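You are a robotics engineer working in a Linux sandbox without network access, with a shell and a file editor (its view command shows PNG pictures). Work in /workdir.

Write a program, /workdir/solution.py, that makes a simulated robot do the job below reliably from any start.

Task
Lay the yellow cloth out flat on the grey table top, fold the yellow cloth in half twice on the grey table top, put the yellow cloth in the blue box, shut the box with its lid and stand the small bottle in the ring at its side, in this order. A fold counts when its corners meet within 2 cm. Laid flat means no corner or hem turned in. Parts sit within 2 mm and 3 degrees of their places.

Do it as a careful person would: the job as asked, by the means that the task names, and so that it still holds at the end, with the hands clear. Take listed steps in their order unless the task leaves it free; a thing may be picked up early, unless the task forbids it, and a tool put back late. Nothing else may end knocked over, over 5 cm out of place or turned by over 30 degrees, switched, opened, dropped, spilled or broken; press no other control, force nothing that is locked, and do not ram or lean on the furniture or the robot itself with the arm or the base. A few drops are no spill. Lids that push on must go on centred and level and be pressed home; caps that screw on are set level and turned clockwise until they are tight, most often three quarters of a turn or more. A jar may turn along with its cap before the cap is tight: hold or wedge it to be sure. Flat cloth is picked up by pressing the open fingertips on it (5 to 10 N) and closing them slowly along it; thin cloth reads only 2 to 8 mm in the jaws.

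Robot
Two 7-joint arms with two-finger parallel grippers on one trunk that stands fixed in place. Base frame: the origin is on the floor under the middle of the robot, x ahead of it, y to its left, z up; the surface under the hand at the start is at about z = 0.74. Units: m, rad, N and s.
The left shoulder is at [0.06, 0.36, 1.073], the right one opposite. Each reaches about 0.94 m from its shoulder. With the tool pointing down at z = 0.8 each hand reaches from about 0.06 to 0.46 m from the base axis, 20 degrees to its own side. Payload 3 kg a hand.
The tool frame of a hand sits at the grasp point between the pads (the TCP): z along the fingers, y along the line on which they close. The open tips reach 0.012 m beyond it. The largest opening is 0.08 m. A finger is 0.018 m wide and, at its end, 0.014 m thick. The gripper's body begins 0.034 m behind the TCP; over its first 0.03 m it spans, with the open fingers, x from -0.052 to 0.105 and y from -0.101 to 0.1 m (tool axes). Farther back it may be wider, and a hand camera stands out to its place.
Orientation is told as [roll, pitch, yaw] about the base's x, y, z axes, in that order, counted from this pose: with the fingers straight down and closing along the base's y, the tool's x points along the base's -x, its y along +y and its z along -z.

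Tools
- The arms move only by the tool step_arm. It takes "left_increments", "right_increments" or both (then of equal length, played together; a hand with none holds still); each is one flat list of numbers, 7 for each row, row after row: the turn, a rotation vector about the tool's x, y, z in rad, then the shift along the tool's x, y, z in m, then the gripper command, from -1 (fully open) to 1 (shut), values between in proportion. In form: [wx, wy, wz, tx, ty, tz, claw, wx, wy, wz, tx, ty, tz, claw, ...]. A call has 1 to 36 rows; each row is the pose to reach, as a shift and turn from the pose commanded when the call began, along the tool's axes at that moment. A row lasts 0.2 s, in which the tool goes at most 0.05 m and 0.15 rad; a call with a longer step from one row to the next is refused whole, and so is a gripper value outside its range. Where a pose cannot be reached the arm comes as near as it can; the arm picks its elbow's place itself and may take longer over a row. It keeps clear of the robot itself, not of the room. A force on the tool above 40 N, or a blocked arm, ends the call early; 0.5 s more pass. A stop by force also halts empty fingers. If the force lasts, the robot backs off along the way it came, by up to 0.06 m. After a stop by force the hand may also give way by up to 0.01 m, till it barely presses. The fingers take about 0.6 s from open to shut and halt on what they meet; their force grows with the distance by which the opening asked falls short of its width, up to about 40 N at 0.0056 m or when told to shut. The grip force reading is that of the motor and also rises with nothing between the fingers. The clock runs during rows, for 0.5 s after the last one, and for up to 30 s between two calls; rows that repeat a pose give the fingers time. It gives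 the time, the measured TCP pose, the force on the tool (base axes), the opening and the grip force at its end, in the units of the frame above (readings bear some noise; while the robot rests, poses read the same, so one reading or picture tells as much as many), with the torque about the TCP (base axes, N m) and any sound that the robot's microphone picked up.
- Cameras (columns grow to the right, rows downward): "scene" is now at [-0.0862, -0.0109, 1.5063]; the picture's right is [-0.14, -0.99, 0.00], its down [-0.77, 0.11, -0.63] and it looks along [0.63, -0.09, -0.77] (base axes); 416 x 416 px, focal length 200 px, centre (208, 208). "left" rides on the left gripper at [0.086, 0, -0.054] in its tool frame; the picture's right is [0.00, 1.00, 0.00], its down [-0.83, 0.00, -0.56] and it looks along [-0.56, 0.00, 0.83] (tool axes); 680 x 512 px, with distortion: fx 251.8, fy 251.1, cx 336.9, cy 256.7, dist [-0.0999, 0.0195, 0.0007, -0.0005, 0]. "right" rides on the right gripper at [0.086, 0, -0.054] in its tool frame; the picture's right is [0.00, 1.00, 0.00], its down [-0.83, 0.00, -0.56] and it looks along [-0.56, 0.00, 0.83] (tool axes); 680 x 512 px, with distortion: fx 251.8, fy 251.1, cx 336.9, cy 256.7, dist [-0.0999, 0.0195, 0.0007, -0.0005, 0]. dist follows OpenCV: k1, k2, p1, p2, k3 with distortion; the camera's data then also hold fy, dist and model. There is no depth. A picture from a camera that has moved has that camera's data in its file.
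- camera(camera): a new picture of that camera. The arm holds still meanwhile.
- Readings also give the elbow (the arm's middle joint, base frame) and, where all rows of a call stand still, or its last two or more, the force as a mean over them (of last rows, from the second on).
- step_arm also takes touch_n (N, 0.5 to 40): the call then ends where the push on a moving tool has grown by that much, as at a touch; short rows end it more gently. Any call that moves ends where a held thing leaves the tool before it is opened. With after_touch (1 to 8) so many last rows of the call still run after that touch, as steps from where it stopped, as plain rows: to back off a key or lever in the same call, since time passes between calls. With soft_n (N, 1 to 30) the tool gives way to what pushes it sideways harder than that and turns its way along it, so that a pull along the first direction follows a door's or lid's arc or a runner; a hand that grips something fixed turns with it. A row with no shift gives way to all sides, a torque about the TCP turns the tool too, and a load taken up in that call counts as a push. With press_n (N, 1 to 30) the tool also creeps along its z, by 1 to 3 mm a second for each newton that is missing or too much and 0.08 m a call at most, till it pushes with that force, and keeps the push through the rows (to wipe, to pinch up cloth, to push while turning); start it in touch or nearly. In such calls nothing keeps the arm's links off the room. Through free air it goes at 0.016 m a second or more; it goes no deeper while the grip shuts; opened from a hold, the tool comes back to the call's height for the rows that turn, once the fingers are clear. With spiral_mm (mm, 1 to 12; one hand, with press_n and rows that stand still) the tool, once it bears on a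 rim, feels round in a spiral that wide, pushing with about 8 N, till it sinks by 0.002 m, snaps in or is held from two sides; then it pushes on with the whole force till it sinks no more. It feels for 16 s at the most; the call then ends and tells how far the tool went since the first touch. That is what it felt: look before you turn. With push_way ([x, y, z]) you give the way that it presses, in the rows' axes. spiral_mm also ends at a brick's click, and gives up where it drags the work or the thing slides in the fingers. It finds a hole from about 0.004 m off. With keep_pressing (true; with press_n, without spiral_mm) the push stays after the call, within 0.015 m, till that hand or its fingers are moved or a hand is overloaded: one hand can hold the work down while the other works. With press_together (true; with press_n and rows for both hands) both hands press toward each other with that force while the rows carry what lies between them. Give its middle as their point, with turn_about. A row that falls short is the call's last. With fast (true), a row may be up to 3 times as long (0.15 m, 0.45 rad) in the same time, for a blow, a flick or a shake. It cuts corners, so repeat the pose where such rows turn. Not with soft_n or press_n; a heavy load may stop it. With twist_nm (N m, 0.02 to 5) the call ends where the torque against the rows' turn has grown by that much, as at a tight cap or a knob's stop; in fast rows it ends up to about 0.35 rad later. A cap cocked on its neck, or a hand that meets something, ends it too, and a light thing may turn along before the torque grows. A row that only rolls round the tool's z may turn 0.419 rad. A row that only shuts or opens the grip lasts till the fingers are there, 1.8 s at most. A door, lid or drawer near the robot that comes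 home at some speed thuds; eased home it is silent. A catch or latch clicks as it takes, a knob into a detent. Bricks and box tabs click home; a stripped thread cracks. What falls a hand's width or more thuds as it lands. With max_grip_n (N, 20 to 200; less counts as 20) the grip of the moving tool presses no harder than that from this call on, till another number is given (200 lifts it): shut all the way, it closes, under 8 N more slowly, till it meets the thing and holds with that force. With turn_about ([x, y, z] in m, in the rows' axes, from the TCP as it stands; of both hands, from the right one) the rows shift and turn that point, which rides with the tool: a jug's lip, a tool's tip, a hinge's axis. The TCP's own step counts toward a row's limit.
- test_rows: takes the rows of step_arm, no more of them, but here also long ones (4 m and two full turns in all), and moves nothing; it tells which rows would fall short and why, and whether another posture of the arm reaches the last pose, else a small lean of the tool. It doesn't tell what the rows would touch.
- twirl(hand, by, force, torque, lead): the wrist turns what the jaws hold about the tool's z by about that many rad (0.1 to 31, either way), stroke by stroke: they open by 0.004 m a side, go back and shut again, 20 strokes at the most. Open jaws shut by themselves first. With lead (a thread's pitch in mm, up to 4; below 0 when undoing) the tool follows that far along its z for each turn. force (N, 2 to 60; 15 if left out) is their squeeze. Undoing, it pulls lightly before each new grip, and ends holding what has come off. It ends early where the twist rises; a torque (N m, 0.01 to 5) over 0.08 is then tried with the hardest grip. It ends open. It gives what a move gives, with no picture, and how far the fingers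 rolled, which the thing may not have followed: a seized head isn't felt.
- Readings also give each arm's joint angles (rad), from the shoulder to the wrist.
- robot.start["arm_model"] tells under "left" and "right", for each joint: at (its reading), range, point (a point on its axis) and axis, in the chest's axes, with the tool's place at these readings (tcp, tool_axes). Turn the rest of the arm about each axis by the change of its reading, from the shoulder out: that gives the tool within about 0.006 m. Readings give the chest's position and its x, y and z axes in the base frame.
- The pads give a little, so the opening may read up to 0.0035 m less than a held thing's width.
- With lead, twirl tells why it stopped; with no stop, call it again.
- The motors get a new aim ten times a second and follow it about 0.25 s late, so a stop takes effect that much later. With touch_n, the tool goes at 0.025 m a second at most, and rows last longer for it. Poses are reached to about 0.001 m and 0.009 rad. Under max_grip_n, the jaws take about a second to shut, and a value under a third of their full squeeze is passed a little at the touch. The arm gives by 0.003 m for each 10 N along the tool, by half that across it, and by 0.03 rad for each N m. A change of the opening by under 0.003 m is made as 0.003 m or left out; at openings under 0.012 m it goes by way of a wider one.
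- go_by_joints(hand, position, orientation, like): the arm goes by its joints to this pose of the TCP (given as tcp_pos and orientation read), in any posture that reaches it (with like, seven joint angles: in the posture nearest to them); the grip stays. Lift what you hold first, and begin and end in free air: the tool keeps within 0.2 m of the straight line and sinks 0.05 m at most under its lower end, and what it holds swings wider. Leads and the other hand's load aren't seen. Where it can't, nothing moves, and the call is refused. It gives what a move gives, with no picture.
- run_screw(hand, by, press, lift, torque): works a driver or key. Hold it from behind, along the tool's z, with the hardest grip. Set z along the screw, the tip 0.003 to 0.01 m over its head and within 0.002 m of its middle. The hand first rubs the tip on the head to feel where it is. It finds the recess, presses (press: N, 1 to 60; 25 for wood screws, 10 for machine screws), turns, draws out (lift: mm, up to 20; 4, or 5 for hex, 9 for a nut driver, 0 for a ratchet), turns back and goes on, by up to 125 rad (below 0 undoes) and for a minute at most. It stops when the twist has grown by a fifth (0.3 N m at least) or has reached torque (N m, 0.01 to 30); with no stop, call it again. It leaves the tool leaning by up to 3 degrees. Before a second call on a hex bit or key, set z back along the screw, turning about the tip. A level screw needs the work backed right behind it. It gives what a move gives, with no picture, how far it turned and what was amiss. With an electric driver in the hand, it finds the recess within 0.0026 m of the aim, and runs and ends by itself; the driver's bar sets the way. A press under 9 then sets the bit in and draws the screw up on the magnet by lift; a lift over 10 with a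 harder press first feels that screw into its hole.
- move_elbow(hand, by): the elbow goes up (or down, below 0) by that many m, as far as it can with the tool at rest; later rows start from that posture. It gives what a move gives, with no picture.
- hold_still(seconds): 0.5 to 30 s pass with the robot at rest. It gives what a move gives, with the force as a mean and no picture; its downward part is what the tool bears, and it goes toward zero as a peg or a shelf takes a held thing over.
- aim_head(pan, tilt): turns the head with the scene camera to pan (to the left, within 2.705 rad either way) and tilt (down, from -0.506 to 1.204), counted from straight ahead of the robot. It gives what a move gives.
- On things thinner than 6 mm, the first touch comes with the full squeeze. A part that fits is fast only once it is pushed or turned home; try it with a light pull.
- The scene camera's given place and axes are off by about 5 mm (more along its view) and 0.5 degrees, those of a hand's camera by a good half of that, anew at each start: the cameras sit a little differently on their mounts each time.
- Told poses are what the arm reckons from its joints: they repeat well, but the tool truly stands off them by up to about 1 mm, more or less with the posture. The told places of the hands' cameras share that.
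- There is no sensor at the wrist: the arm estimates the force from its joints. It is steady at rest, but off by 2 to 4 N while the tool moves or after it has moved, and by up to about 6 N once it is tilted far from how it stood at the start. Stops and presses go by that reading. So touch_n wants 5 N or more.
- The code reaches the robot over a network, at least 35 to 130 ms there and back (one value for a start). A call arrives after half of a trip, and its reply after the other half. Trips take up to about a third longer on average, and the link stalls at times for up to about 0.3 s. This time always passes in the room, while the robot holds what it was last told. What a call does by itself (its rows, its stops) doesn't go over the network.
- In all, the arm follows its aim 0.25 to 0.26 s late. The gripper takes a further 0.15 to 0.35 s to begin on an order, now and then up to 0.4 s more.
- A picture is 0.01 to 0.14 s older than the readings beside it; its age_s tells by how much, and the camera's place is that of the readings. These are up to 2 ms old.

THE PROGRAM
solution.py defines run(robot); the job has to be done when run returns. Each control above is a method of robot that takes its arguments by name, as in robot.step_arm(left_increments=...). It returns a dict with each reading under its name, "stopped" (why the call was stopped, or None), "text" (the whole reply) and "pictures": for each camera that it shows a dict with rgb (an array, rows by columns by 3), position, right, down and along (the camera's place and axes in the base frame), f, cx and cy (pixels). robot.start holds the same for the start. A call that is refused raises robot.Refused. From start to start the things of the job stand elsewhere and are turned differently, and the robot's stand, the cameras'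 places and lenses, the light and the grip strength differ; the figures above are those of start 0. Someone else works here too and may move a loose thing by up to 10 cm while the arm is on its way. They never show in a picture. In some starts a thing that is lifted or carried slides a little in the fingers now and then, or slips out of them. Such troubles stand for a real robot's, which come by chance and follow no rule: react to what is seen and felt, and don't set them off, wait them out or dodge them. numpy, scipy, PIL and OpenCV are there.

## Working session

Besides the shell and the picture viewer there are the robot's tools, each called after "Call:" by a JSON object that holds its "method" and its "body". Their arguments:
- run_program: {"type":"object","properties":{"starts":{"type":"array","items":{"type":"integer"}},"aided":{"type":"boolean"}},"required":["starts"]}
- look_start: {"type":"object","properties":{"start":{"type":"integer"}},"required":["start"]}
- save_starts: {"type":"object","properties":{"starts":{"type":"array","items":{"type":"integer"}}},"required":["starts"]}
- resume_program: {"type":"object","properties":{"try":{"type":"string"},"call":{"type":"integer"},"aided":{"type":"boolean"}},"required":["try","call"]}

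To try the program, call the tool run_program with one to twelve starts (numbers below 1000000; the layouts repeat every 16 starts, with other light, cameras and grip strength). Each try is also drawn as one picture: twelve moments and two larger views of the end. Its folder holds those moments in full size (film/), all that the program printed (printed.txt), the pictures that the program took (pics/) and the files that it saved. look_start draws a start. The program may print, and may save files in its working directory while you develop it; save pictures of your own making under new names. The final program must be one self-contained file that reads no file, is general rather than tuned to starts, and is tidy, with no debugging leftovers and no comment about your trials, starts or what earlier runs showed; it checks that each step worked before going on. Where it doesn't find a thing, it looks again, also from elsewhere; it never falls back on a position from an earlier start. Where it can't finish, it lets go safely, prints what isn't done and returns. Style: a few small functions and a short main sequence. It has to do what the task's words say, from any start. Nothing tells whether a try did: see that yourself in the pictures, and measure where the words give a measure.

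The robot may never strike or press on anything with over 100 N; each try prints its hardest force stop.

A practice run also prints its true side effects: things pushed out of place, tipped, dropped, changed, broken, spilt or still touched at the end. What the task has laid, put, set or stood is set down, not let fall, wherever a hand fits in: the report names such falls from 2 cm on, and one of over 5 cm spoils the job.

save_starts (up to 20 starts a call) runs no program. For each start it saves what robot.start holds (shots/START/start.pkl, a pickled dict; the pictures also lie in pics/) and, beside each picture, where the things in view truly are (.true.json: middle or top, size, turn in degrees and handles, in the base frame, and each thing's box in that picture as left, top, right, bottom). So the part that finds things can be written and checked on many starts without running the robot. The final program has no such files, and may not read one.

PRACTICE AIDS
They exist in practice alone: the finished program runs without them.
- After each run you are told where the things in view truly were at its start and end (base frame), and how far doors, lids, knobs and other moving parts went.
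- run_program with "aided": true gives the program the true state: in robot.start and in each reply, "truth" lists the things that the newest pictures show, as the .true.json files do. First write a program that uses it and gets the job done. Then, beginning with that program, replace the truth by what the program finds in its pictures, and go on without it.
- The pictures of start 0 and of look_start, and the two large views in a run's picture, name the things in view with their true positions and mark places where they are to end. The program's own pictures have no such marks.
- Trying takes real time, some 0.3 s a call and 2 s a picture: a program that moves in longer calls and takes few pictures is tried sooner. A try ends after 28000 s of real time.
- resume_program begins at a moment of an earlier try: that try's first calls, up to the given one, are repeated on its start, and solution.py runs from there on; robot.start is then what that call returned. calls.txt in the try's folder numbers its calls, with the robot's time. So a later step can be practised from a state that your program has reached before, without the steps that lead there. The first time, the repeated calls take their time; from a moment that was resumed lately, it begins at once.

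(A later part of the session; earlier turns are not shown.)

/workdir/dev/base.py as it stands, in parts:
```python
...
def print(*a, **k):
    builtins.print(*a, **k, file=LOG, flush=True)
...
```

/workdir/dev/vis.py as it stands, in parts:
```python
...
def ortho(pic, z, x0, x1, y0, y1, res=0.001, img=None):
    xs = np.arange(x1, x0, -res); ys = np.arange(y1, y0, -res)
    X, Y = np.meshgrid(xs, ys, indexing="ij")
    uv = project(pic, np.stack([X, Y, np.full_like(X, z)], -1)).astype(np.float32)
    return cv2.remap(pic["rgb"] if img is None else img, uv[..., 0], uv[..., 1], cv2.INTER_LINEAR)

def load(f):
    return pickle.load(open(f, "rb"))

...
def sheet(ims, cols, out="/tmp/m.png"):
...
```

View /tmp/m.png

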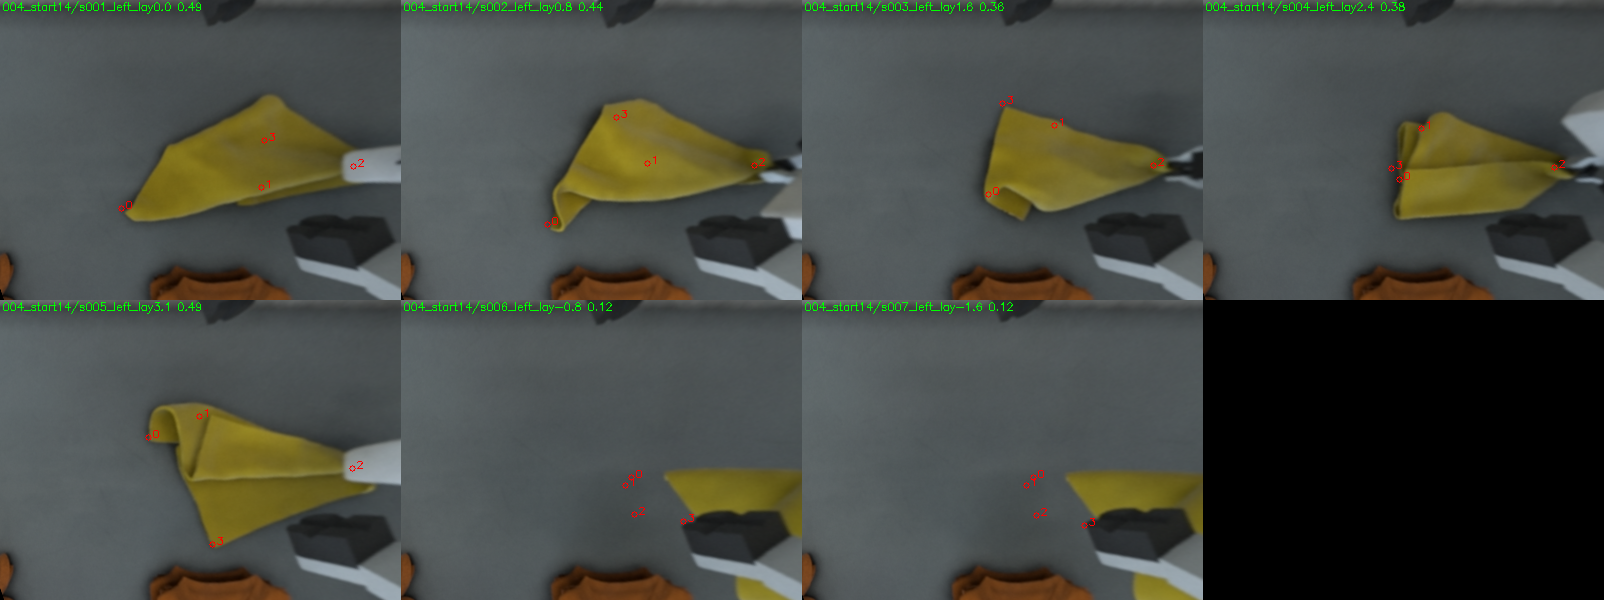

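```bash
cd /workdir/dev && cat > colstat.py <<'EOF'
from vis import *
import sys,os
for s in sorted(int(x) for x in os.listdir('../shots')):
    d=load(f'../shots/{s}/start.pkl'); line=f'{s:5d}'
    for cam in ['left','right','scene']:
        th=json.load(open(f'../shots/{s}/pics/000_{cam}.true.json'))['things']
        im=d['pictures'][cam]['rgb'].astype(float)
        hsv=cv2.cvtColor(d['pictures'][cam]['rgb'],cv2.COLOR_RGB2HSV_FULL).astype(float)
        line+=' |'+cam[0]
        for n in ['yellow cloth','folded orange t-shirt','blue lid']:
            t=next((t for t in th if t['name']==n),None)
            if t is None: line+=' '*17; continue
            l,tp,r,b=[max(0,v) for v in t['box']]
            h=hsv[tp:b,l:r].reshape(-1,3); h=h[h[:,1]>130]; H=h[:,0]*360/256
            keep={'y':(H>32)&(H<90),'f':H<40,'b':(H>180)&(H<270)}[n[0]]
            if keep.sum()<20: line+=' '*17; continue
            line+=' %s H%3.0f-%3.0f S%3.0f'%(n[0],*np.percentile(H[keep],[4,96]),np.median(h[keep,1]))+' '
    print(line)
EOF
python3 colstat.py
cat > kin.py <<'EOF'
import numpy as np, pickle
from scipy.spatial.transform import Rotation as Rot
from scipy.optimize import least_squares
M=pickle.load(open('/workdir/shots/0/start.pkl','rb'))['arm_model']
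R_DOWN = np.diag([-1.0, 1.0, -1.0])
def ori(roll=0.0, pitch=0.0, yaw=0.0):
    return Rot.from_euler("xyz", [roll, pitch, yaw]).as_matrix() @ R_DOWN
def fk(h,q,all=False):
    m=M[h]; R=np.eye(3); t=np.zeros(3); pts=[]
    for i in range(7):
        a=np.array(m['axis'][i]); p=np.array(m['point'][i]); pts.append(R@p+t+[0,0,1.073])
        Ri=Rot.from_rotvec(a/np.linalg.norm(a)*(q[i]-m['at'][i])).as_matrix()
        t=t+R@(p-Ri@p); R=R@Ri
    out=R@np.array(m['tcp'])+t+[0,0,1.073], R@np.array(m['tool_axes']).T
    return (*out,np.array(pts)) if all else out
def ik(h,p,R,q0=None):
    m=M[h]; lo,hi=np.array(m['range']).T
    q0=np.array(m['at'] if q0 is None else q0)
    def f(q):
        pp,RR=fk(h,q)
        return np.r_[(pp-p)*10,Rot.from_matrix(RR@R.T).as_rotvec(),0.004*(q-(lo+hi)/2)/(hi-lo)*[1,1,3,1,2,1,1]]
    r=least_squares(f,np.clip(q0,lo+.03,hi-.03),bounds=(lo+.02,hi-.02))
    pp,RR=fk(h,r.x)
    return r.x.round(2),round(np.linalg.norm(pp-p),4),round(Rot.from_matrix(RR@R.T).magnitude(),3)
if __name__=='__main__':
    for h,s in (('left',1),('right',-1)):
      for name,p,R in [('hold',[.52,0,1.27],ori(0,0,0)),('hold',[.52,0,1.27],ori(0,0,-s*1.57)),('hold',[.52,0,1.27],ori(0,0,s*1.57)),('hold',[.52,0,1.27],ori(0,0,2.6)),('hold',[.52,0,1.27],ori(0,0,-2.6)),
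        ('view',[.52,s*.25,1.05],ori(0,-.977,-s*1.57)),('grab',[.52,s*.08,1.02],ori(0,-1.4,-s*1.57)),('grab',[.52,s*.2,1.02],ori(0,-1.4,-s*1.57)),('low',[.52,0,.93],ori(0,-1.4,-s*1.57)),('low',[.52,s*.15,.93],ori(0,-1.4,-s*1.57)),
        ('layfar',[.89,s*.12,1.0],Rot.from_euler('y',-.5).as_matrix()@ori(0,0,-s*1.57)),('laynear',[.63,s*.12,.76],ori(0,0,-s*1.57)),('fold',[.78,s*.12,.76],ori(0,0,-s*1.57)),('fold2',[.70,-s*.10,.76],ori(0,0,0))]:
        q,e,a=ik(h,np.array(p),R); print(h,name,p,q,e,a,'elbow',fk(h,q,1)[2][3].round(2),'wrist',fk(h,q,1)[2][5].round(2))
EOF
python3 kin.py
```

```text
    0 |l y H 46- 52 S177  f H 25- 28 S194  b H217-219 S204  |r y H 46- 51 S190  f H 22- 27 S185  b H215-218 S220  |s y H 46- 51 S171  f H 24- 27 S190  b H215-219 S217 
    1 |l y H 46- 52 S181  f H 24- 27 S198  b H217-219 S211  |r y H 46- 51 S191  f H 15- 25 S177  b H217-219 S220  |s y H 45- 51 S173  f H 22- 25 S190  b H217-219 S213 
    2 |l y H 44- 49 S181  f H 24- 25 S208  b H217-219 S186  |r y H 42- 46 S201  f H 20- 25 S194  b H214-219 S207  |s y H 48- 53 S170  f H 25- 28 S192  b H215-218 S215 
    3 |l y H 45- 51 S182  f H 24- 28 S198  b H215-218 S203  |r y H 45- 51 S176  f H 18- 27 S168  b H215-218 S209  |s y H 46- 58 S162  f H 24- 30 S182  b H215-218 S208 
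    4 |l y H 45- 51 S188  f H 22- 27 S210  b H215-219 S199  |r y H 46- 51 S198  f H 18- 25 S195  b H215-218 S213  |s y H 46- 51 S183  f H 22- 25 S204  b H215-218 S212 
    5 |l y H 42- 48 S188  f H 24- 27 S210  b H217-218 S194  |r y H 45- 53 S179  f H 15- 27 S173  b H215-218 S189  |s y H 44- 49 S186  f H 24- 27 S201  b H214-218 S214 
    6 |l y H 45- 51 S181  f H 24- 27 S206  b H217-219 S191  |r y H 46- 53 S175  f H 17- 27 S168  b H217-219 S187  |s y H 46- 52 S178  f H 24- 27 S195  b H215-218 S204 
    7 |l y H 44- 49 S181  f H 24- 25 S205  b H217-219 S195  |r y H 44- 51 S159  f H 20- 25 S168  b H217-219 S187  |s y H 45- 51 S176  f H 22- 25 S194  b H215-219 S211 
    8 |l y H 44- 49 S188  f H 24- 27 S206  b H215-218 S200  |r y H 44- 48 S178  f H 18- 25 S171  b H217-219 S193  |s y H 45- 48 S178  f H 22- 25 S193  b H214-219 S206 
    9 |l y H 48- 53 S182  f H 24- 28 S199  b H217-219 S210  |r y H 41- 46 S183  f H 15- 24 S178  b H217-222 S197  |s y H 44- 48 S178  f H 22- 25 S195  b H217-219 S211 
   10 |l y H 39- 46 S192  f H 22- 27 S206  b H215-222 S189  |r y H 38- 45 S188  f H 17- 24 S189  b H215-221 S197  |s y H 39- 45 S186  f H 20- 25 S197  b H215-222 S203 
   11 |l y H 44- 51 S174  f H 22- 27 S197  b H217-221 S197  |r y H 46- 52 S153  f H 20- 25 S164  b H218-221 S192  |s y H 48- 55 S165  f H 24- 28 S183  b H217-219 S215 
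   12 |l y H 39- 44 S198  f H 22- 25 S219  b H217-219 S178  |r y H 44- 51 S199  f H 17- 28 S190  b H214-218 S207  |s y H 42- 46 S193  f H 22- 25 S207  b H214-218 S205 
   13 |l y H 45- 52 S187  f H 24- 28 S207  b H215-219 S190  |r y H 44- 49 S186  f H 17- 25 S176  b H217-219 S186  |s y H 44- 49 S180  f H 22- 27 S198  b H215-219 S203 
   14 |l y H 48- 53 S174  f H 25- 28 S199  b H218-219 S191  |r y H 48- 56 S162  f H 13- 25 S186  b H221-224 S206  |s y H 46- 53 S173  f H 22- 27 S192  b H217-219 S213 
   15 |l y H 44- 49 S183  f H 24- 27 S204  b H215-218 S202  |r y H 45- 49 S197  f H 18- 25 S185  b H215-218 S210  |s y H 46- 49 S174  f H 22- 27 S190  b H217-221 S214 
left hold [0.52, 0, 1.27] [ 0.62  0.11  0.05  1.42 -0.01  1.61  0.67] 0.0 0.0 elbow [0.15 0.29 1.38] wrist [0.45 0.05 1.48]
left hold [0.52, 0, 1.27] [ 0.61  0.11  0.06  1.42 -0.01  1.61 -0.9 ] 0.0 0.0 elbow [0.15 0.29 1.38] wrist [0.45 0.05 1.48]
left hold [0.52, 0, 1.27] [ 1.74  0.28 -1.28  1.41  0.27  1.64  2.06] 0.0 0.0 elbow [0.12 0.24 1.37] wrist [0.44 0.04 1.48]
left hold [0.52, 0, 1.27] [-1.79 -1.52  0.61  1.39  1.57  2.42  2.06] 0.0149 0.451 elbow [0.17 0.07 1.16] wrist [ 0.41 -0.02  1.46]
left hold [0.52, 0, 1.27] [ 0.6   0.11  0.07  1.42 -0.01  1.61 -1.93] 0.0 0.0 elbow [0.15 0.29 1.38] wrist [0.45 0.05 1.48]
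left view [0.52, 0.25, 1.05] [-0.04 -0.12 -0.04  2.39  1.05  1.25 -2.22] 0.0 0.0 elbow [0.1  0.37 1.4 ] wrist [0.45 0.39 1.21]
left grab [0.52, 0.08, 1.02] [ 2.25 -1.33 -1.8   1.91 -2.84 -0.56  1.29] 0.0008 0.04 elbow [0.32 0.55 1.13] wrist [0.6  0.29 1.03]
left grab [0.52, 0.2, 1.02] [-0.1   0.09  0.02  2.4   1.4   1.48 -2.49] 0.0 0.0 elbow [0.17 0.37 1.38] wrist [0.47 0.39 1.12]
left low [0.52, 0, 0.93] [-0.6   1.38  1.06  1.8  -2.42 -0.56  0.78] 0.0 0.0 elbow [0.36 0.48 1.09] wrist [0.58 0.21 0.9 ]
left low [0.52, 0.15, 0.93] [-0.06  0.31  0.11  2.37  1.52  1.37 -2.67] 0.0 0.0 elbow [0.23 0.36 1.35] wrist [0.48 0.34 1.04]
left layfar [0.89, 0.12, 1.0] [ 0.32  0.93 -0.04  1.   -0.17  0.75 -1.17] 0.0 0.0 elbow [0.35 0.27 1.2 ] wrist [0.72 0.16 1.14]
left laynear [0.63, 0.12, 0.76] [ 0.35  0.71  0.04  1.91 -0.06  0.52 -1.13] 0.0 0.0 elbow [0.31 0.26 1.26] wrist [0.55 0.16 0.97]
left fold [0.78, 0.12, 0.76] [ 0.3   1.1   0.03  1.14 -0.03  0.9  -1.23] 0.0 0.0 elbow [0.36 0.26 1.14] wrist [0.7  0.15 0.97]
left fold2 [0.7, -0.1, 0.76] [ 0.63  1.27 -0.01  0.82  0.01  1.05  0.62] 0.0 0.0 elbow [0.32 0.17 1.09] wrist [ 0.63 -0.05  0.97]
right hold [0.52, 0, 1.27] [ 0.62  0.11  0.05  1.42 -0.01  1.61  0.67] 0.0 0.0 elbow [ 0.15 -0.29  1.38] wrist [ 0.45 -0.05  1.48]
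right hold [0.52, 0, 1.27] [ 0.61  0.11  0.06  1.42 -0.01  1.61 -0.9 ] 0.0 0.0 elbow [ 0.15 -0.29  1.38] wrist [ 0.45 -0.05  1.48]
right hold [0.52, 0, 1.27] [ 1.74  0.28 -1.29  1.41  0.27  1.64  2.06] 0.0 0.0 elbow [ 0.12 -0.24  1.37] wrist [ 0.44 -0.04  1.48]
right hold [0.52, 0, 1.27] [ 0.6   0.11  0.07  1.42 -0.01  1.61 -1.93] 0.0 0.0 elbow [ 0.15 -0.29  1.38] wrist [ 0.45 -0.05  1.48]
right hold [0.52, 0, 1.27] [-1.79 -1.52  0.61  1.39  1.57  2.42  2.06] 0.0149 0.45 elbow [ 0.17 -0.07  1.16] wrist [0.41 0.02 1.46]
right view [0.52, -0.25, 1.05] [-0.04 -0.12 -0.04  2.39  1.05  1.25 -2.22] 0.0 0.0 elbow [ 0.1  -0.37  1.4 ] wrist [ 0.45 -0.39  1.21]
right grab [0.52, -0.08, 1.02] [ 0.16  0.11  0.06  2.38  1.63  1.3  -2.48] 0.0 0.0 elbow [ 0.17 -0.34  1.38] wrist [ 0.47 -0.27  1.12]
right grab [0.52, -0.2, 1.02] [-0.1   0.09  0.02  2.4   1.4   1.48 -2.49] 0.0 0.0 elbow [ 0.17 -0.37  1.38] wrist [ 0.47 -0.39  1.13]
right low [0.52, 0, 0.93] [ 0.24  0.38  0.15  2.26  1.8   1.19 -2.65] 0.0 0.0 elbow [ 0.24 -0.3   1.34] wrist [ 0.48 -0.19  1.04]
right low [0.52, -0.15, 0.93] [-0.06  0.31  0.11  2.37  1.52  1.37 -2.67] 0.0 0.0 elbow [ 0.23 -0.36  1.35] wrist [ 0.48 -0.34  1.04]
right layfar [0.89, -0.12, 1.0] [ 0.32  0.93 -0.04  1.   -0.17  0.75 -1.17] 0.0 0.0 elbow [ 0.35 -0.27  1.2 ] wrist [ 0.72 -0.16  1.14]
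right laynear [0.63, -0.12, 0.76] [ 0.35  0.71  0.04  1.91 -0.06  0.52 -1.13] 0.0 0.0 elbow [ 0.31 -0.26  1.26] wrist [ 0.55 -0.16  0.97]
right fold [0.78, -0.12, 0.76] [ 0.3   1.1   0.03  1.14 -0.03  0.9  -1.23] 0.0 0.0 elbow [ 0.36 -0.26  1.14] wrist [ 0.7  -0.15  0.97]
right fold2 [0.7, 0.1, 0.76] [ 0.63  1.27 -0.01  0.82  0.01  1.05  0.62] 0.0 0.0 elbow [ 0.32 -0.17  1.09] wrist [0.63 0.05 0.97]
```

```bash
cd /workdir/dev && cat > base.py <<'EOF'
import pickle, builtins
import numpy as np
import cv2
from scipy.spatial.transform import Rotation as Rot

LOG = open('log.txt', 'w')
def print(*a, **k):
    builtins.print(*a, **k, file=LOG, flush=True)
np.set_printoptions(precision=4, suppress=True, linewidth=200)

SIDE = {"left": 1, "right": -1}
OTHER = {"left": "right", "right": "left"}
R_DOWN = np.diag([-1.0, 1.0, -1.0])
PI = np.pi


def axes(pose):
    return Rot.from_euler("xyz", pose[3:6]).as_matrix() @ R_DOWN


def own(hand, x, y, z, roll=0.0, pitch=0.0, yaw=0.0):
    """Pose given as for the right hand, mirrored for the left one."""
    m = -SIDE[hand]
    return np.array([x, m * y, z, m * roll, pitch, m * yaw])


def wrap(a, period=2 * PI):
    return (a + period / 2) % period - period / 2


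class Rig:
    def __init__(self, robot):
        self.robot = robot
        self.state = dict(robot.start)
        self.gap = {h: (0.0 if self.state[h + "_grip_force"] > 3 else self.state[h + "_grip_width"]) for h in SIDE}
        self.n = 0
        self.truth = robot.start.get("truth")

    def pose(self, h):
        pose = np.array(self.state[h + "_tcp_pos"] + self.state[h + "_orientation"])
        q = self.state[h + "_joint angles"]
        near = -SIDE[h] * (q[0] + q[2] - q[6])
        pose[5] = near + wrap(pose[5] - near)
        return pose

    def width(self, h):
        return self.state[h + "_grip_width"]

    def rows(self, h, path):
        here = self.pose(h)
        back = axes(here).T
        return [float(v) for p in path for v in
                (*Rot.from_matrix(back @ axes(p)).as_rotvec(), *(back @ (p[:3] - here[:3])), 1 - p[6] / 0.04)]

    def play(self, paths, **kw):
        n = len(next(iter(paths.values())))
        for part in np.array_split(np.arange(n), -(-n // 36)):
            r = self.robot.step_arm(**{h + "_increments": self.rows(h, [w[i] for i in part]) for h, w in paths.items()}, **kw)
            self.state.update(r)
            for h, w in paths.items():
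                self.gap[h] = w[part[-1]][6]
                err = np.linalg.norm(self.pose(h)[:3] - w[part[-1]][:3])
                if err > 0.006 and not r["stopped"]:
                    print("SHORT", h, err, w[part[-1]], self.pose(h), r["text"][:300])
            if r["stopped"]:
                print("stopped:", r["stopped"][:110])
                break
        return r["stopped"]

    def move(self, goals, step=0.04, turn=0.12, hold=0, **kw):
        """goals: hand -> list of poses (6 numbers, or 7 with the jaws' gap), played together."""
        at = {h: np.r_[self.pose(h), self.gap[h]] for h in goals}
        paths = {h: [] for h in goals}
        for leg in zip(*goals.values()):
            to = {h: np.r_[p, at[h][len(p):]] for h, p in zip(goals, leg)}
            d = [to[h] - at[h] for h in goals]
            n = int(np.ceil(max(1, *(max(np.linalg.norm(v[:3]) / step, np.linalg.norm(v[3:6]) / turn) for v in d))))
            for h in goals:
                paths[h] += list(np.linspace(at[h], to[h], n + 1)[1:])
            at = to
        return self.play({h: w + w[-1:] * hold for h, w in paths.items()}, **kw)

    def go(self, h, *poses, **kw):
        return self.move({h: poses}, **kw)

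    def jaws(self, gaps, rows=1, hold=3, **kw):
        return self.play({h: [np.r_[self.pose(h), g] for g in [*np.linspace(self.gap[h], gap, rows + 1)[1:], *[gap] * hold]]
                          for h, gap in gaps.items()}, **kw)

    def shot(self, cam, tag=""):
        r = self.robot.camera(camera=cam)
        self.n += 1
        pic = r["pictures"][cam]
        pickle.dump(dict(pic=pic, truth=r.get("truth"), pose={h: self.pose(h) for h in SIDE}, state={k: v for k, v in self.state.items() if k not in ("pictures", "arm_model")}), open(f"s{self.n:03d}_{cam}_{tag}.pkl", "wb"))
        self.truth = r.get("truth")
        t = self.truth and self.thing("yellow cloth")
        if t:
            print("  shot", self.n, cam, tag, t["own_corners"], t["lies_open"])
        return pic

    def say(self, tag=""):
        s = self.state
        print(tag, "t=%.1f" % s["clock"], *[f"{h[0].upper()} {self.pose(h).round(3)} F={s[h+'_contact_force']} w={s[h+'_grip_width']} gf={s[h+'_grip_force']}" for h in SIDE], sep=" | ")

    def thing(self, name):
        tr = self.truth
        tr = tr["things"] if isinstance(tr, dict) else tr
        return next((t for t in tr if t["name"] == name), None)

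EOF
cat > e4.py <<'EOF'
X0, Z0 = 0.52, 1.27
def unit(a): return np.array([np.cos(a), np.sin(a), 0])
def corners(g): return np.array(g.thing("yellow cloth")["own_corners"])

def turn_views(g, h, tag, n=7, step=0.5):
    o = OTHER[h]
    for k in range(n):
        g.go(h, own(h, X0, 0, Z0, 0, 0, 0.0 + k * step), hold=2)
        g.shot(o, tag)

def face(g, h, k):
    o = OTHER[h]
    p = g.pose(h); c = corners(g)[k]
    a = np.arctan2(c[1] - p[1], c[0] - p[0])
    u = -SIDE[h] * (p[5] + SIDE[o] * PI / 2 - a)
    u = np.clip(1.45 + wrap(u - 1.45), -1.3, 4.2)
    g.go(h, own(h, X0, 0, Z0, 0, 0, u), turn=0.14, hold=3)
    g.shot(o, "face")

def air_grab(g, o, p, gap=0.06):
    s = SIDE[o]
    at = np.r_[p, 0, -1.4, -s * PI / 2]
    g.go(o, np.r_[at + [0, s * 0.12, 0, 0, 0, 0], gap]); g.say("pre")
    g.shot(o, "pre")
    g.go(o, at, step=0.025)
    g.shot(o, "in")
    g.jaws({o: 0}); g.say("grabbed")
    g.shot(o, "grabbed")

def run(robot):
    g = Rig(robot)
    g.move({"right": [[0.55, -0.41, 1.0, 0, .594, 0]], "left": [own("left", X0, -0.27, 1.08, 0, -0.977, PI / 2)]})
    g.shot("right", "heap")
    m = np.array(g.thing("yellow cloth")["centre"]) + [0.04, 0.04, 0]
    g.go("right", [m[0], m[1], 0.85, 0, 0, 0, 0.05], [m[0], m[1], 0.762, 0, 0, 0]); g.say()
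    g.jaws({"right": 0}); g.say("heap")
    g.go("right", [m[0], m[1], 1.05, 0, 0, 0], own("right", X0, 0, Z0), hold=2); g.say("up")
    turn_views(g, "right", "low", 4, 0.75)
    k = np.argmin(corners(g)[:, 2])
    face(g, "right", k)
    air_grab(g, "left", corners(g)[k] + [0, 0, 0.018])
    L, R = g.pose("left"), g.pose("right")
    d = np.linalg.norm(L[:3] - R[:3]) * 0.8
    g.move({"left": [own("left", X0, -0.2, 1.15, 0, -0.9, PI / 2), own("left", X0, -d / 2, 1.25, 0, 0, PI / 2)],
            "right": [np.r_[X0, 0.2 - d * 0.9, 1.22, R[3:]], own("right", X0, -d / 2, 1.25, 0, 0, PI / 2)]}); g.say("level")
    g.shot("scene", "level")
    g.jaws({"right": 0.06})
    g.move({"right": [own("right", X0, -0.3, 1.25, 0, -0.3, PI / 2), own("right", X0, -0.27, 1.04, 0, -0.977, PI / 2)],
            "left": [own("left", X0, -0.1, 1.27, 0, 0, 1), own("left", X0, 0, Z0)]}, hold=2); g.say("swap")
    turn_views(g, "left", "side")
    c = corners(g); rad = np.hypot(c[:, 0] - X0, c[:, 1])
    k2 = max([(k + 1) % 4, (k + 3) % 4], key=lambda i: rad[i])
    face(g, "left", k2)
    p = corners(g)[k2] + [0, 0.012, 0.012]
    air_grab(g, "right", p, 0.05)
    L, R = g.pose("left"), g.pose("right")
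    d = np.linalg.norm(L[:3] - R[:3]); print("span", d)
    g.move({"right": [own("right", X0, -0.17, 1.08, 0, -0.8, PI / 2), own("right", X0 + .08, -d / 2, 1.12, 0, 0, PI / 2)],
            "left": [np.r_[X0, d * 0.7 - 0.17, 1.08 + d * 0.5, 0, 0, (L[5] - PI / 2) / 2], own("left", X0 + 0.08, -d / 2, 1.12, 0, 0, PI / 2)]}, hold=3); g.say("spread")
    for cam in ("scene", "left", "right"): g.shot(cam, "spread")
    t = g.thing("grey table top") or dict(top=[0.647])
    xf = t["top"][0] + 0.345 - 0.09
    both = lambda *ps, **kw: g.move({h: [own(h, x, -d / 2, z, r, 0, PI / 2) for x, z, r in ps] for h in SIDE}, **kw)
    both((xf, 1.03, -0.45), hold=2); g.say("far")
    g.shot("scene", "far")
    both((xf - 0.01, 0.99, -0.45), *[(xf - 0.02 - 0.24 * np.sin(a), 0.76 + 0.225 * (1 - np.sin(a)) ** 0.8, -0.45 * (1 - np.sin(a)) ** 2) for a in (0.2, 0.5, 0.9, 1.57)], step=0.025); g.say("laid")
    g.shot("scene", "laid")
    g.jaws({h: 0.035 for h in SIDE}, rows=2)
    g.move({h: [g.pose(h) + [0, 0, 0.08, 0, 0, 0], np.r_[own(h, 0.68, -0.22, 0.98, 0, 0.3, 0.9), 0.08]] for h in SIDE}); g.say("off")
    for cam in ("scene", "left", "right"): g.shot(cam, "flat")
EOF
cat base.py e4.py > ../solution.py
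```

```text
(no output)
```

Call:
{"method": "run_program", "body": {"starts": [0,5,8,14], "aided": true}}

```text
start 0: the program ran to its end; ended at 83 s after 60 calls; force stops 2, the hardest at 44 N; side effects: none; picture: runs/005_start0/film.png
truly, at the start (base frame, m): yellow cloth middle [0.488, -0.413, 0.758], its own corners [[0.465, -0.422, 0.743], [0.411, -0.499, 0.762], [0.557, -0.521, 0.744], [0.579, -0.337, 0.743]], 39% lying open; grey table top top [0.597, -0.203, 0.74], turned 90.0 degrees; cloth box top [0.375, -0.664, 0.744], turned -115.0 degrees; blue box middle [0.367, -0.68, 0.762], turned -115.0 degrees; blue lid middle [0.745, -0.683, 0.757], turned -16.0 degrees; small bottle middle [0.562, -0.783, 0.787], turned 96.0 degrees; folded orange t-shirt middle [0.449, -0.165, 0.771], turned -89.0 degrees; folded orange t-shirt middle [0.452, -0.16, 0.75], turned -91.0 degrees; orange t-shirt middle [0.474, 0.234, 0.766], its own corners (two of the hem, then the upper outer ends) [[0.492, 0.227, 0.741], [0.458, 0.285, 0.741], [0.436, 0.321, 0.745], [0.54, 0.161, 0.741]], the middle of its top edge [0.474, 0.349, 0.741], 24% lying open
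truly, at the end (base frame, m): yellow cloth middle [0.531, -0.088, 0.775], its own corners [[0.502, -0.117, 0.784], [0.621, -0.054, 0.747], [0.528, -0.016, 0.743], [0.46, -0.004, 0.745]], 36% lying open; grey table top top [0.597, -0.203, 0.74], turned 90.0 degrees; blue box middle [0.367, -0.68, 0.762], turned -115.0 degrees; blue lid middle [0.745, -0.683, 0.757], turned -16.0 degrees; orange t-shirt middle [0.474, 0.234, 0.765], its own corners (two of the hem, then the upper outer ends) [[0.492, 0.227, 0.741], [0.458, 0.285, 0.741], [0.436, 0.321, 0.745], [0.54, 0.161, 0.741]], the middle of its top edge [0.474, 0.349, 0.741], 24% lying open; folded orange t-shirt middle [0.449, -0.165, 0.771], turned -89.0 degrees; folded orange t-shirt middle [0.452, -0.16, 0.75], turned -91.0 degrees

start 5: the program ran to its end; ended at 97 s after 60 calls; force stops 0; side effects: none; picture: runs/005_start5/film.png
truly, at the start (base frame, m): yellow cloth middle [0.549, -0.379, 0.756], its own corners [[0.525, -0.385, 0.742], [0.553, -0.503, 0.746], [0.616, -0.476, 0.744], [0.629, -0.308, 0.743]], 40% lying open; grey table top top [0.647, -0.153, 0.74], turned 90.0 degrees; cloth box top [0.404, -0.668, 0.744], turned -94.0 degrees; blue box middle [0.403, -0.686, 0.762], turned -94.0 degrees; blue lid middle [0.726, -0.623, 0.757], turned 92.0 degrees; small bottle middle [0.581, -0.8, 0.787], turned 46.0 degrees; folded orange t-shirt middle [0.499, -0.115, 0.771], turned -89.0 degrees; folded orange t-shirt middle [0.502, -0.11, 0.75], turned -91.0 degrees; orange t-shirt middle [0.524, 0.284, 0.766], its own corners (two of the hem, then the upper outer ends) [[0.542, 0.277, 0.741], [0.508, 0.335, 0.741], [0.486, 0.371, 0.745], [0.59, 0.211, 0.741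]], the middle of its top edge [0.524, 0.399, 0.741], 24% lying open
truly, at the end (base frame, m): yellow cloth middle [0.747, 0.005, 0.744], its own corners [[0.867, 0.154, 0.743], [0.599, 0.131, 0.745], [0.618, -0.14, 0.743], [0.834, -0.1, 0.743]], 95% lying open; grey table top top [0.647, -0.153, 0.74], turned 90.0 degrees; cloth box top [0.404, -0.668, 0.744], turned -94.0 degrees; blue box middle [0.403, -0.686, 0.762], turned -94.0 degrees; blue lid middle [0.726, -0.623, 0.757], turned 92.0 degrees; small bottle middle [0.581, -0.8, 0.787], turned 46.0 degrees; orange t-shirt middle [0.524, 0.284, 0.766], its own corners (two of the hem, then the upper outer ends) [[0.542, 0.277, 0.741], [0.508, 0.335, 0.741], [0.486, 0.371, 0.745], [0.59, 0.211, 0.741]], the middle of its top edge [0.524, 0.399, 0.741], 24% lying open; folded orange t-shirt middle [0.497, -0.115, 0.771], turned -89.0 degrees; folded orange t-shirt middle [0.5, -0.111, 0.75], turned -91.0 degrees

start 8: the program ran to its end; ended at 91 s after 60 calls; force stops 0; side effects: none; picture: runs/005_start8/film.png
truly, at the start (base frame, m): yellow cloth middle [0.511, -0.365, 0.758], its own corners [[0.486, -0.365, 0.743], [0.488, -0.493, 0.746], [0.536, -0.462, 0.763], [0.599, -0.304, 0.743]], 37% lying open; grey table top top [0.647, -0.153, 0.74], turned 90.0 degrees; cloth box top [0.462, -0.658, 0.744], turned 132.0 degrees; blue box middle [0.45, -0.644, 0.762], turned 132.0 degrees; blue lid middle [0.833, -0.705, 0.757], turned -79.0 degrees; small bottle middle [0.651, -0.712, 0.787], turned -26.0 degrees; folded orange t-shirt middle [0.499, -0.115, 0.771], turned -89.0 degrees; folded orange t-shirt middle [0.502, -0.11, 0.75], turned -91.0 degrees; orange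 t-shirt middle [0.524, 0.284, 0.766], its own corners (two of the hem, then the upper outer ends) [[0.542, 0.277, 0.741], [0.508, 0.335, 0.741], [0.486, 0.371, 0.745], [0.59, 0.211, 0.741]], the middle of its top edge [0.524, 0.399, 0.741], 24% lying open
truly, at the end (base frame, m): yellow cloth middle [0.722, -0.056, 0.748], its own corners [[0.622, -0.115, 0.746], [0.623, 0.106, 0.743], [0.65, -0.166, 0.743], [0.881, -0.159, 0.744]], 53% lying open; grey table top top [0.647, -0.153, 0.74], turned 90.0 degrees; cloth box top [0.462, -0.658, 0.744], turned 132.0 degrees; blue box middle [0.45, -0.644, 0.762], turned 132.0 degrees; blue lid middle [0.833, -0.705, 0.757], turned -79.0 degrees; small bottle middle [0.651, -0.712, 0.787], turned -26.0 degrees; orange t-shirt middle [0.524, 0.284, 0.766], its own corners (two of the hem, then the upper outer ends) [[0.542, 0.277, 0.741], [0.508, 0.335, 0.741], [0.486, 0.371, 0.745], [0.59, 0.211, 0.741]], the middle of its top edge [0.524, 0.399, 0.741], 24% lying open; folded orange t-shirt middle [0.498, -0.115, 0.771], turned -89.0 degrees; folded orange t-shirt middle [0.501, -0.111, 0.75], turned -91.0 degrees

start 14: the program ran to its end; ended at 87 s after 60 calls; force stops 0; side effects: none; picture: runs/005_start14/film.png
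truly, at the start (base frame, m): yellow cloth middle [0.523, -0.395, 0.755], its own corners [[0.494, -0.409, 0.743], [0.527, -0.517, 0.745], [0.635, -0.485, 0.743], [0.595, -0.309, 0.743]], 45% lying open; grey table top top [0.597, -0.153, 0.74], turned 90.0 degrees; cloth box top [0.42, -0.621, 0.744], turned -91.0 degrees; blue box middle [0.419, -0.639, 0.762], turned -91.0 degrees; blue lid middle [0.683, -0.688, 0.757], turned 95.0 degrees; small bottle middle [0.43, -0.821, 0.787], turned 77.0 degrees; folded orange t-shirt middle [0.449, -0.115, 0.771], turned -89.0 degrees; folded orange t-shirt middle [0.452, -0.111, 0.75], turned -91.0 degrees; orange t-shirt middle [0.474, 0.284, 0.766], its own corners (two of the hem, then the upper outer ends) [[0.492, 0.276, 0.741], [0.458, 0.335, 0.741], [0.436, 0.371, 0.745], [0.54, 0.211, 0.741]], the middle of its top edge [0.474, 0.399, 0.741], 24% lying open
truly, at the end (base frame, m): yellow cloth middle [0.677, 0.013, 0.747], its own corners [[0.75, 0.171, 0.748], [0.568, 0.143, 0.744], [0.566, -0.128, 0.743], [0.777, -0.095, 0.743]], 82% lying open; grey table top top [0.597, -0.153, 0.74], turned 90.0 degrees; cloth box top [0.42, -0.621, 0.744], turned -91.0 degrees; blue box middle [0.419, -0.639, 0.762], turned -91.0 degrees; blue lid middle [0.683, -0.688, 0.757], turned 95.0 degrees; orange t-shirt middle [0.474, 0.284, 0.766], its own corners (two of the hem, then the upper outer ends) [[0.492, 0.276, 0.741], [0.458, 0.335, 0.741], [0.436, 0.371, 0.745], [0.54, 0.211, 0.741]], the middle of its top edge [0.474, 0.399, 0.741], 24% lying open; folded orange t-shirt middle [0.448, -0.115, 0.771], turned -89.0 degrees; folded orange t-shirt middle [0.451, -0.111, 0.75], turned -91.0 degrees
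```

```bash
cd /workdir/runs; for s in 0 8; do echo == $s; grep -vE "shot .* (low|side|pre|in|far|laid|flat) |^ \| t|^pre|^up|^off|(left|right) spread" 005_start$s/log.txt | sed -E 's/F=\[[^]]*\]//g; s/ +/ /g' | cut -c1-230 | grep -vE "^(clock|left|right)"; done; cd ../dev; python3 -c "
from vis import *
ims=[]
for s in (0,5,8,14):
    for pat in ['scene_level','right_grabbed','scene_spread','scene_far']:
        d=load(glob.glob(f'../runs/005_start{s}/s*{pat}.pkl')[0]); im=d['pic']['rgb']
        ims.append(cv2.resize(im,(330,250),interpolation=cv2.INTER_AREA) if im.shape[0]==512 else cv2.resize(im[70:260,90:340],(330,250)))
    d=load(glob.glob(f'../runs/005_start{s}/s*right_flat.pkl')[0]); ims.append(ortho(d['pic'],.744,.5,.95,-.3,.29,.0018))
sheet(ims,5)"
```

```text
== 0
 shot 1 right heap [[0.465, -0.422, 0.743], [0.411, -0.499, 0.762], [0.557, -0.521, 0.744], [0.579, -0.337, 0.743]] 0.39
heap | t=8.6 | L [ 0.521 0.27 1.08 0. -0.976 -1.569] w=0.08 gf=0.0 | R [ 0.528 -0.372 0.762 0.002 0. 0. ] w=0.005 gf=39.7
 shot 6 left face [[0.519, 0.071, 1.064], [0.472, -0.03, 1.068], [0.534, -0.032, 1.124], [0.569, 0.002, 1.143]] 0.17
grabbed | t=32.8 | L [ 0.519 0.071 1.082 0.024 -1.398 -1.594] w=0.0 gf=30.0 | R [ 0.519 0. 1.27 0.001 -0.002 -1.096] w=0.0048 gf=40.0
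 shot 9 left grabbed [[0.517, 0.047, 1.063], [0.47, -0.034, 1.069], [0.534, -0.032, 1.124], [0.567, -0.001, 1.142]] 0.17
level | t=39.0 | L [ 0.52 0.082 1.249 0.004 -0.004 -1.566] w=0.0 gf=31.0 | R [ 0.52 -0.08 1.25 0.002 0. 1.564] w=0.0047 gf=39.7
 shot 10 scene level [[0.486, -0.142, 1.046], [0.578, -0.071, 1.048], [0.523, -0.041, 1.104], [0.47, -0.058, 1.124]] 0.18
swap | t=44.9 | L [ 0.521 0. 1.27 0.004 0.005 -0.002] w=0.0 gf=30.5 | R [ 0.521 -0.271 1.04 0.002 -0.974 1.574] w=0.0598 gf=0.2
 shot 18 right face [[0.502, -0.117, 0.784], [0.621, -0.054, 0.747], [0.528, -0.016, 0.743], [0.46, -0.004, 0.745]] 0.36
stopped: stopped in row 8 (right hand): the force on the tool passed its limit at 44 N (the readings are from after the
stopped: stopped in row 2 (right hand): the force on the tool passed its limit at 40 N (the readings are from after the
grabbed | t=66.0 | L [ 0.52 0. 1.27 0.002 0.004 -4.071] w=0.0 gf=29.9 | R [ 0.601 -0.184 0.825 0.009 -1.288 1.566] w=0.0 gf=31.3
 shot 21 right grabbed [[0.502, -0.117, 0.784], [0.621, -0.054, 0.747], [0.528, -0.016, 0.743], [0.46, -0.004, 0.745]] 0.36
span 0.48795091966303333
spread | t=71.7 | L [ 0.6 0.245 1.12 0.002 0.002 -1.574] w=0.0 gf=30.3 | R [ 0.6 -0.244 1.12 -0.003 -0.002 1.569] w=0.0 gf=30.9
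 shot 22 scene spread [[0.502, -0.117, 0.784], [0.621, -0.054, 0.747], [0.528, -0.016, 0.743], [0.46, -0.004, 0.745]] 0.36
far | t=74.2 | L [ 0.851 0.244 1.03 0.449 0. -1.571] w=0.0 gf=30.5 | R [ 0.851 -0.244 1.03 -0.449 0. 1.573] w=0.0 gf=31.0
laid | t=78.2 | L [ 0.592 0.244 0.76 0. 0.002 -1.569] w=0.0 gf=30.0 | R [ 0.592 -0.244 0.761 0. 0.002 1.569] w=0.0 gf=30.8
== 8
 shot 1 right heap [[0.486, -0.365, 0.743], [0.488, -0.493, 0.746], [0.536, -0.462, 0.763], [0.599, -0.304, 0.743]] 0.37
heap | t=9.1 | L [ 0.52 0.27 1.08 0.002 -0.979 -1.576] w=0.08 gf=0.0 | R [ 0.551 -0.324 0.763 0.004 0. 0.001] w=0.0051 gf=42.9
 shot 6 left face [[0.581, -0.018, 1.05], [0.504, 0.048, 1.048], [0.475, 0.016, 1.146], [0.531, -0.076, 1.167]] 0.15
grabbed | t=32.3 | L [ 0.503 0.047 1.066 -0.004 -1.4 -1.573] w=0.0028 gf=42.4 | R [0.52 0. 1.27 0.004 0. 4.199] w=0.0048 gf=43.6
 shot 9 left grabbed [[0.591, -0.015, 1.052], [0.505, 0.023, 1.05], [0.477, 0.01, 1.145], [0.518, -0.079, 1.168]] 0.14
level | t=38.5 | L [ 0.52 0.084 1.25 0.001 -0.004 -1.567] w=0.0028 gf=43.2 | R [ 0.52 -0.084 1.25 -0.002 0. 1.571] w=0.0046 gf=43.2
 shot 10 scene level [[0.524, -0.015, 1.055], [0.521, 0.096, 1.223], [0.512, -0.051, 1.126], [0.477, -0.033, 1.14]] 0.11
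stopped: stopped in row 13 (right hand): the arm was blocked; the commanded pose is now the measured one
swap | t=43.7 | L [ 0.519 0.045 1.27 0.005 0.001 -0.468] w=0.0025 gf=43.1 | R [ 0.521 -0.284 1.135 0.003 -0.665 1.573] w=0.0603 gf=0.1
 shot 18 right face [[0.553, -0.054, 1.071], [0.507, -0.009, 1.245], [0.528, -0.058, 1.016], [0.533, 0.066, 0.915]] 0.15
grabbed | t=71.9 | L [ 0.52 0. 1.27 -0.003 -0.004 0.783] w=0.0025 gf=43.4 | R [ 0.553 -0.042 1.083 -0.007 -1.398 1.576] w=0.0044 gf=42.5
 shot 21 right grabbed [[0.554, -0.053, 1.07], [0.508, -0.01, 1.245], [0.552, -0.048, 1.016], [0.517, 0.063, 0.915]] 0.14
span 0.1944554961938593
spread | t=77.3 | L [ 0.599 0.097 1.119 0. -0.004 -1.569] w=0.0025 gf=42.8 | R [ 0.6 -0.098 1.12 -0.002 -0.002 1.571] w=0.0044 gf=42.7
 shot 22 scene spread [[0.601, -0.113, 1.129], [0.588, 0.106, 1.097], [0.602, -0.165, 1.102], [0.588, -0.142, 0.855]] 0.15
SHORT left 0.00934194140399387 [ 0.902 0.0972 1.03 0.45 0. -1.5708 0. ] [ 0.8929 0.097 1.0321 0.433 0.004 -1.571 ] clock: 80.5
SHORT right 0.009258192107464877 [ 0.902 -0.0972 1.03 -0.45 0. 1.5708 0. ] [ 0.8928 -0.0975 1.031 -0.435 0. 1.569 ] clock: 80.5
far | t=80.5 | L [ 0.893 0.097 1.032 0.433 0.004 -1.571] w=0.0025 gf=43.5 | R [ 0.893 -0.098 1.031 -0.435 0. 1.569] w=0.0044 gf=43.3
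laid | t=84.8 | L [ 0.644 0.097 0.76 0.003 -0.005 -1.569] w=0.0025 gf=42.9 | R [ 0.644 -0.097 0.762 -0.007 0. 1.571] w=0.0044 gf=43.3
```

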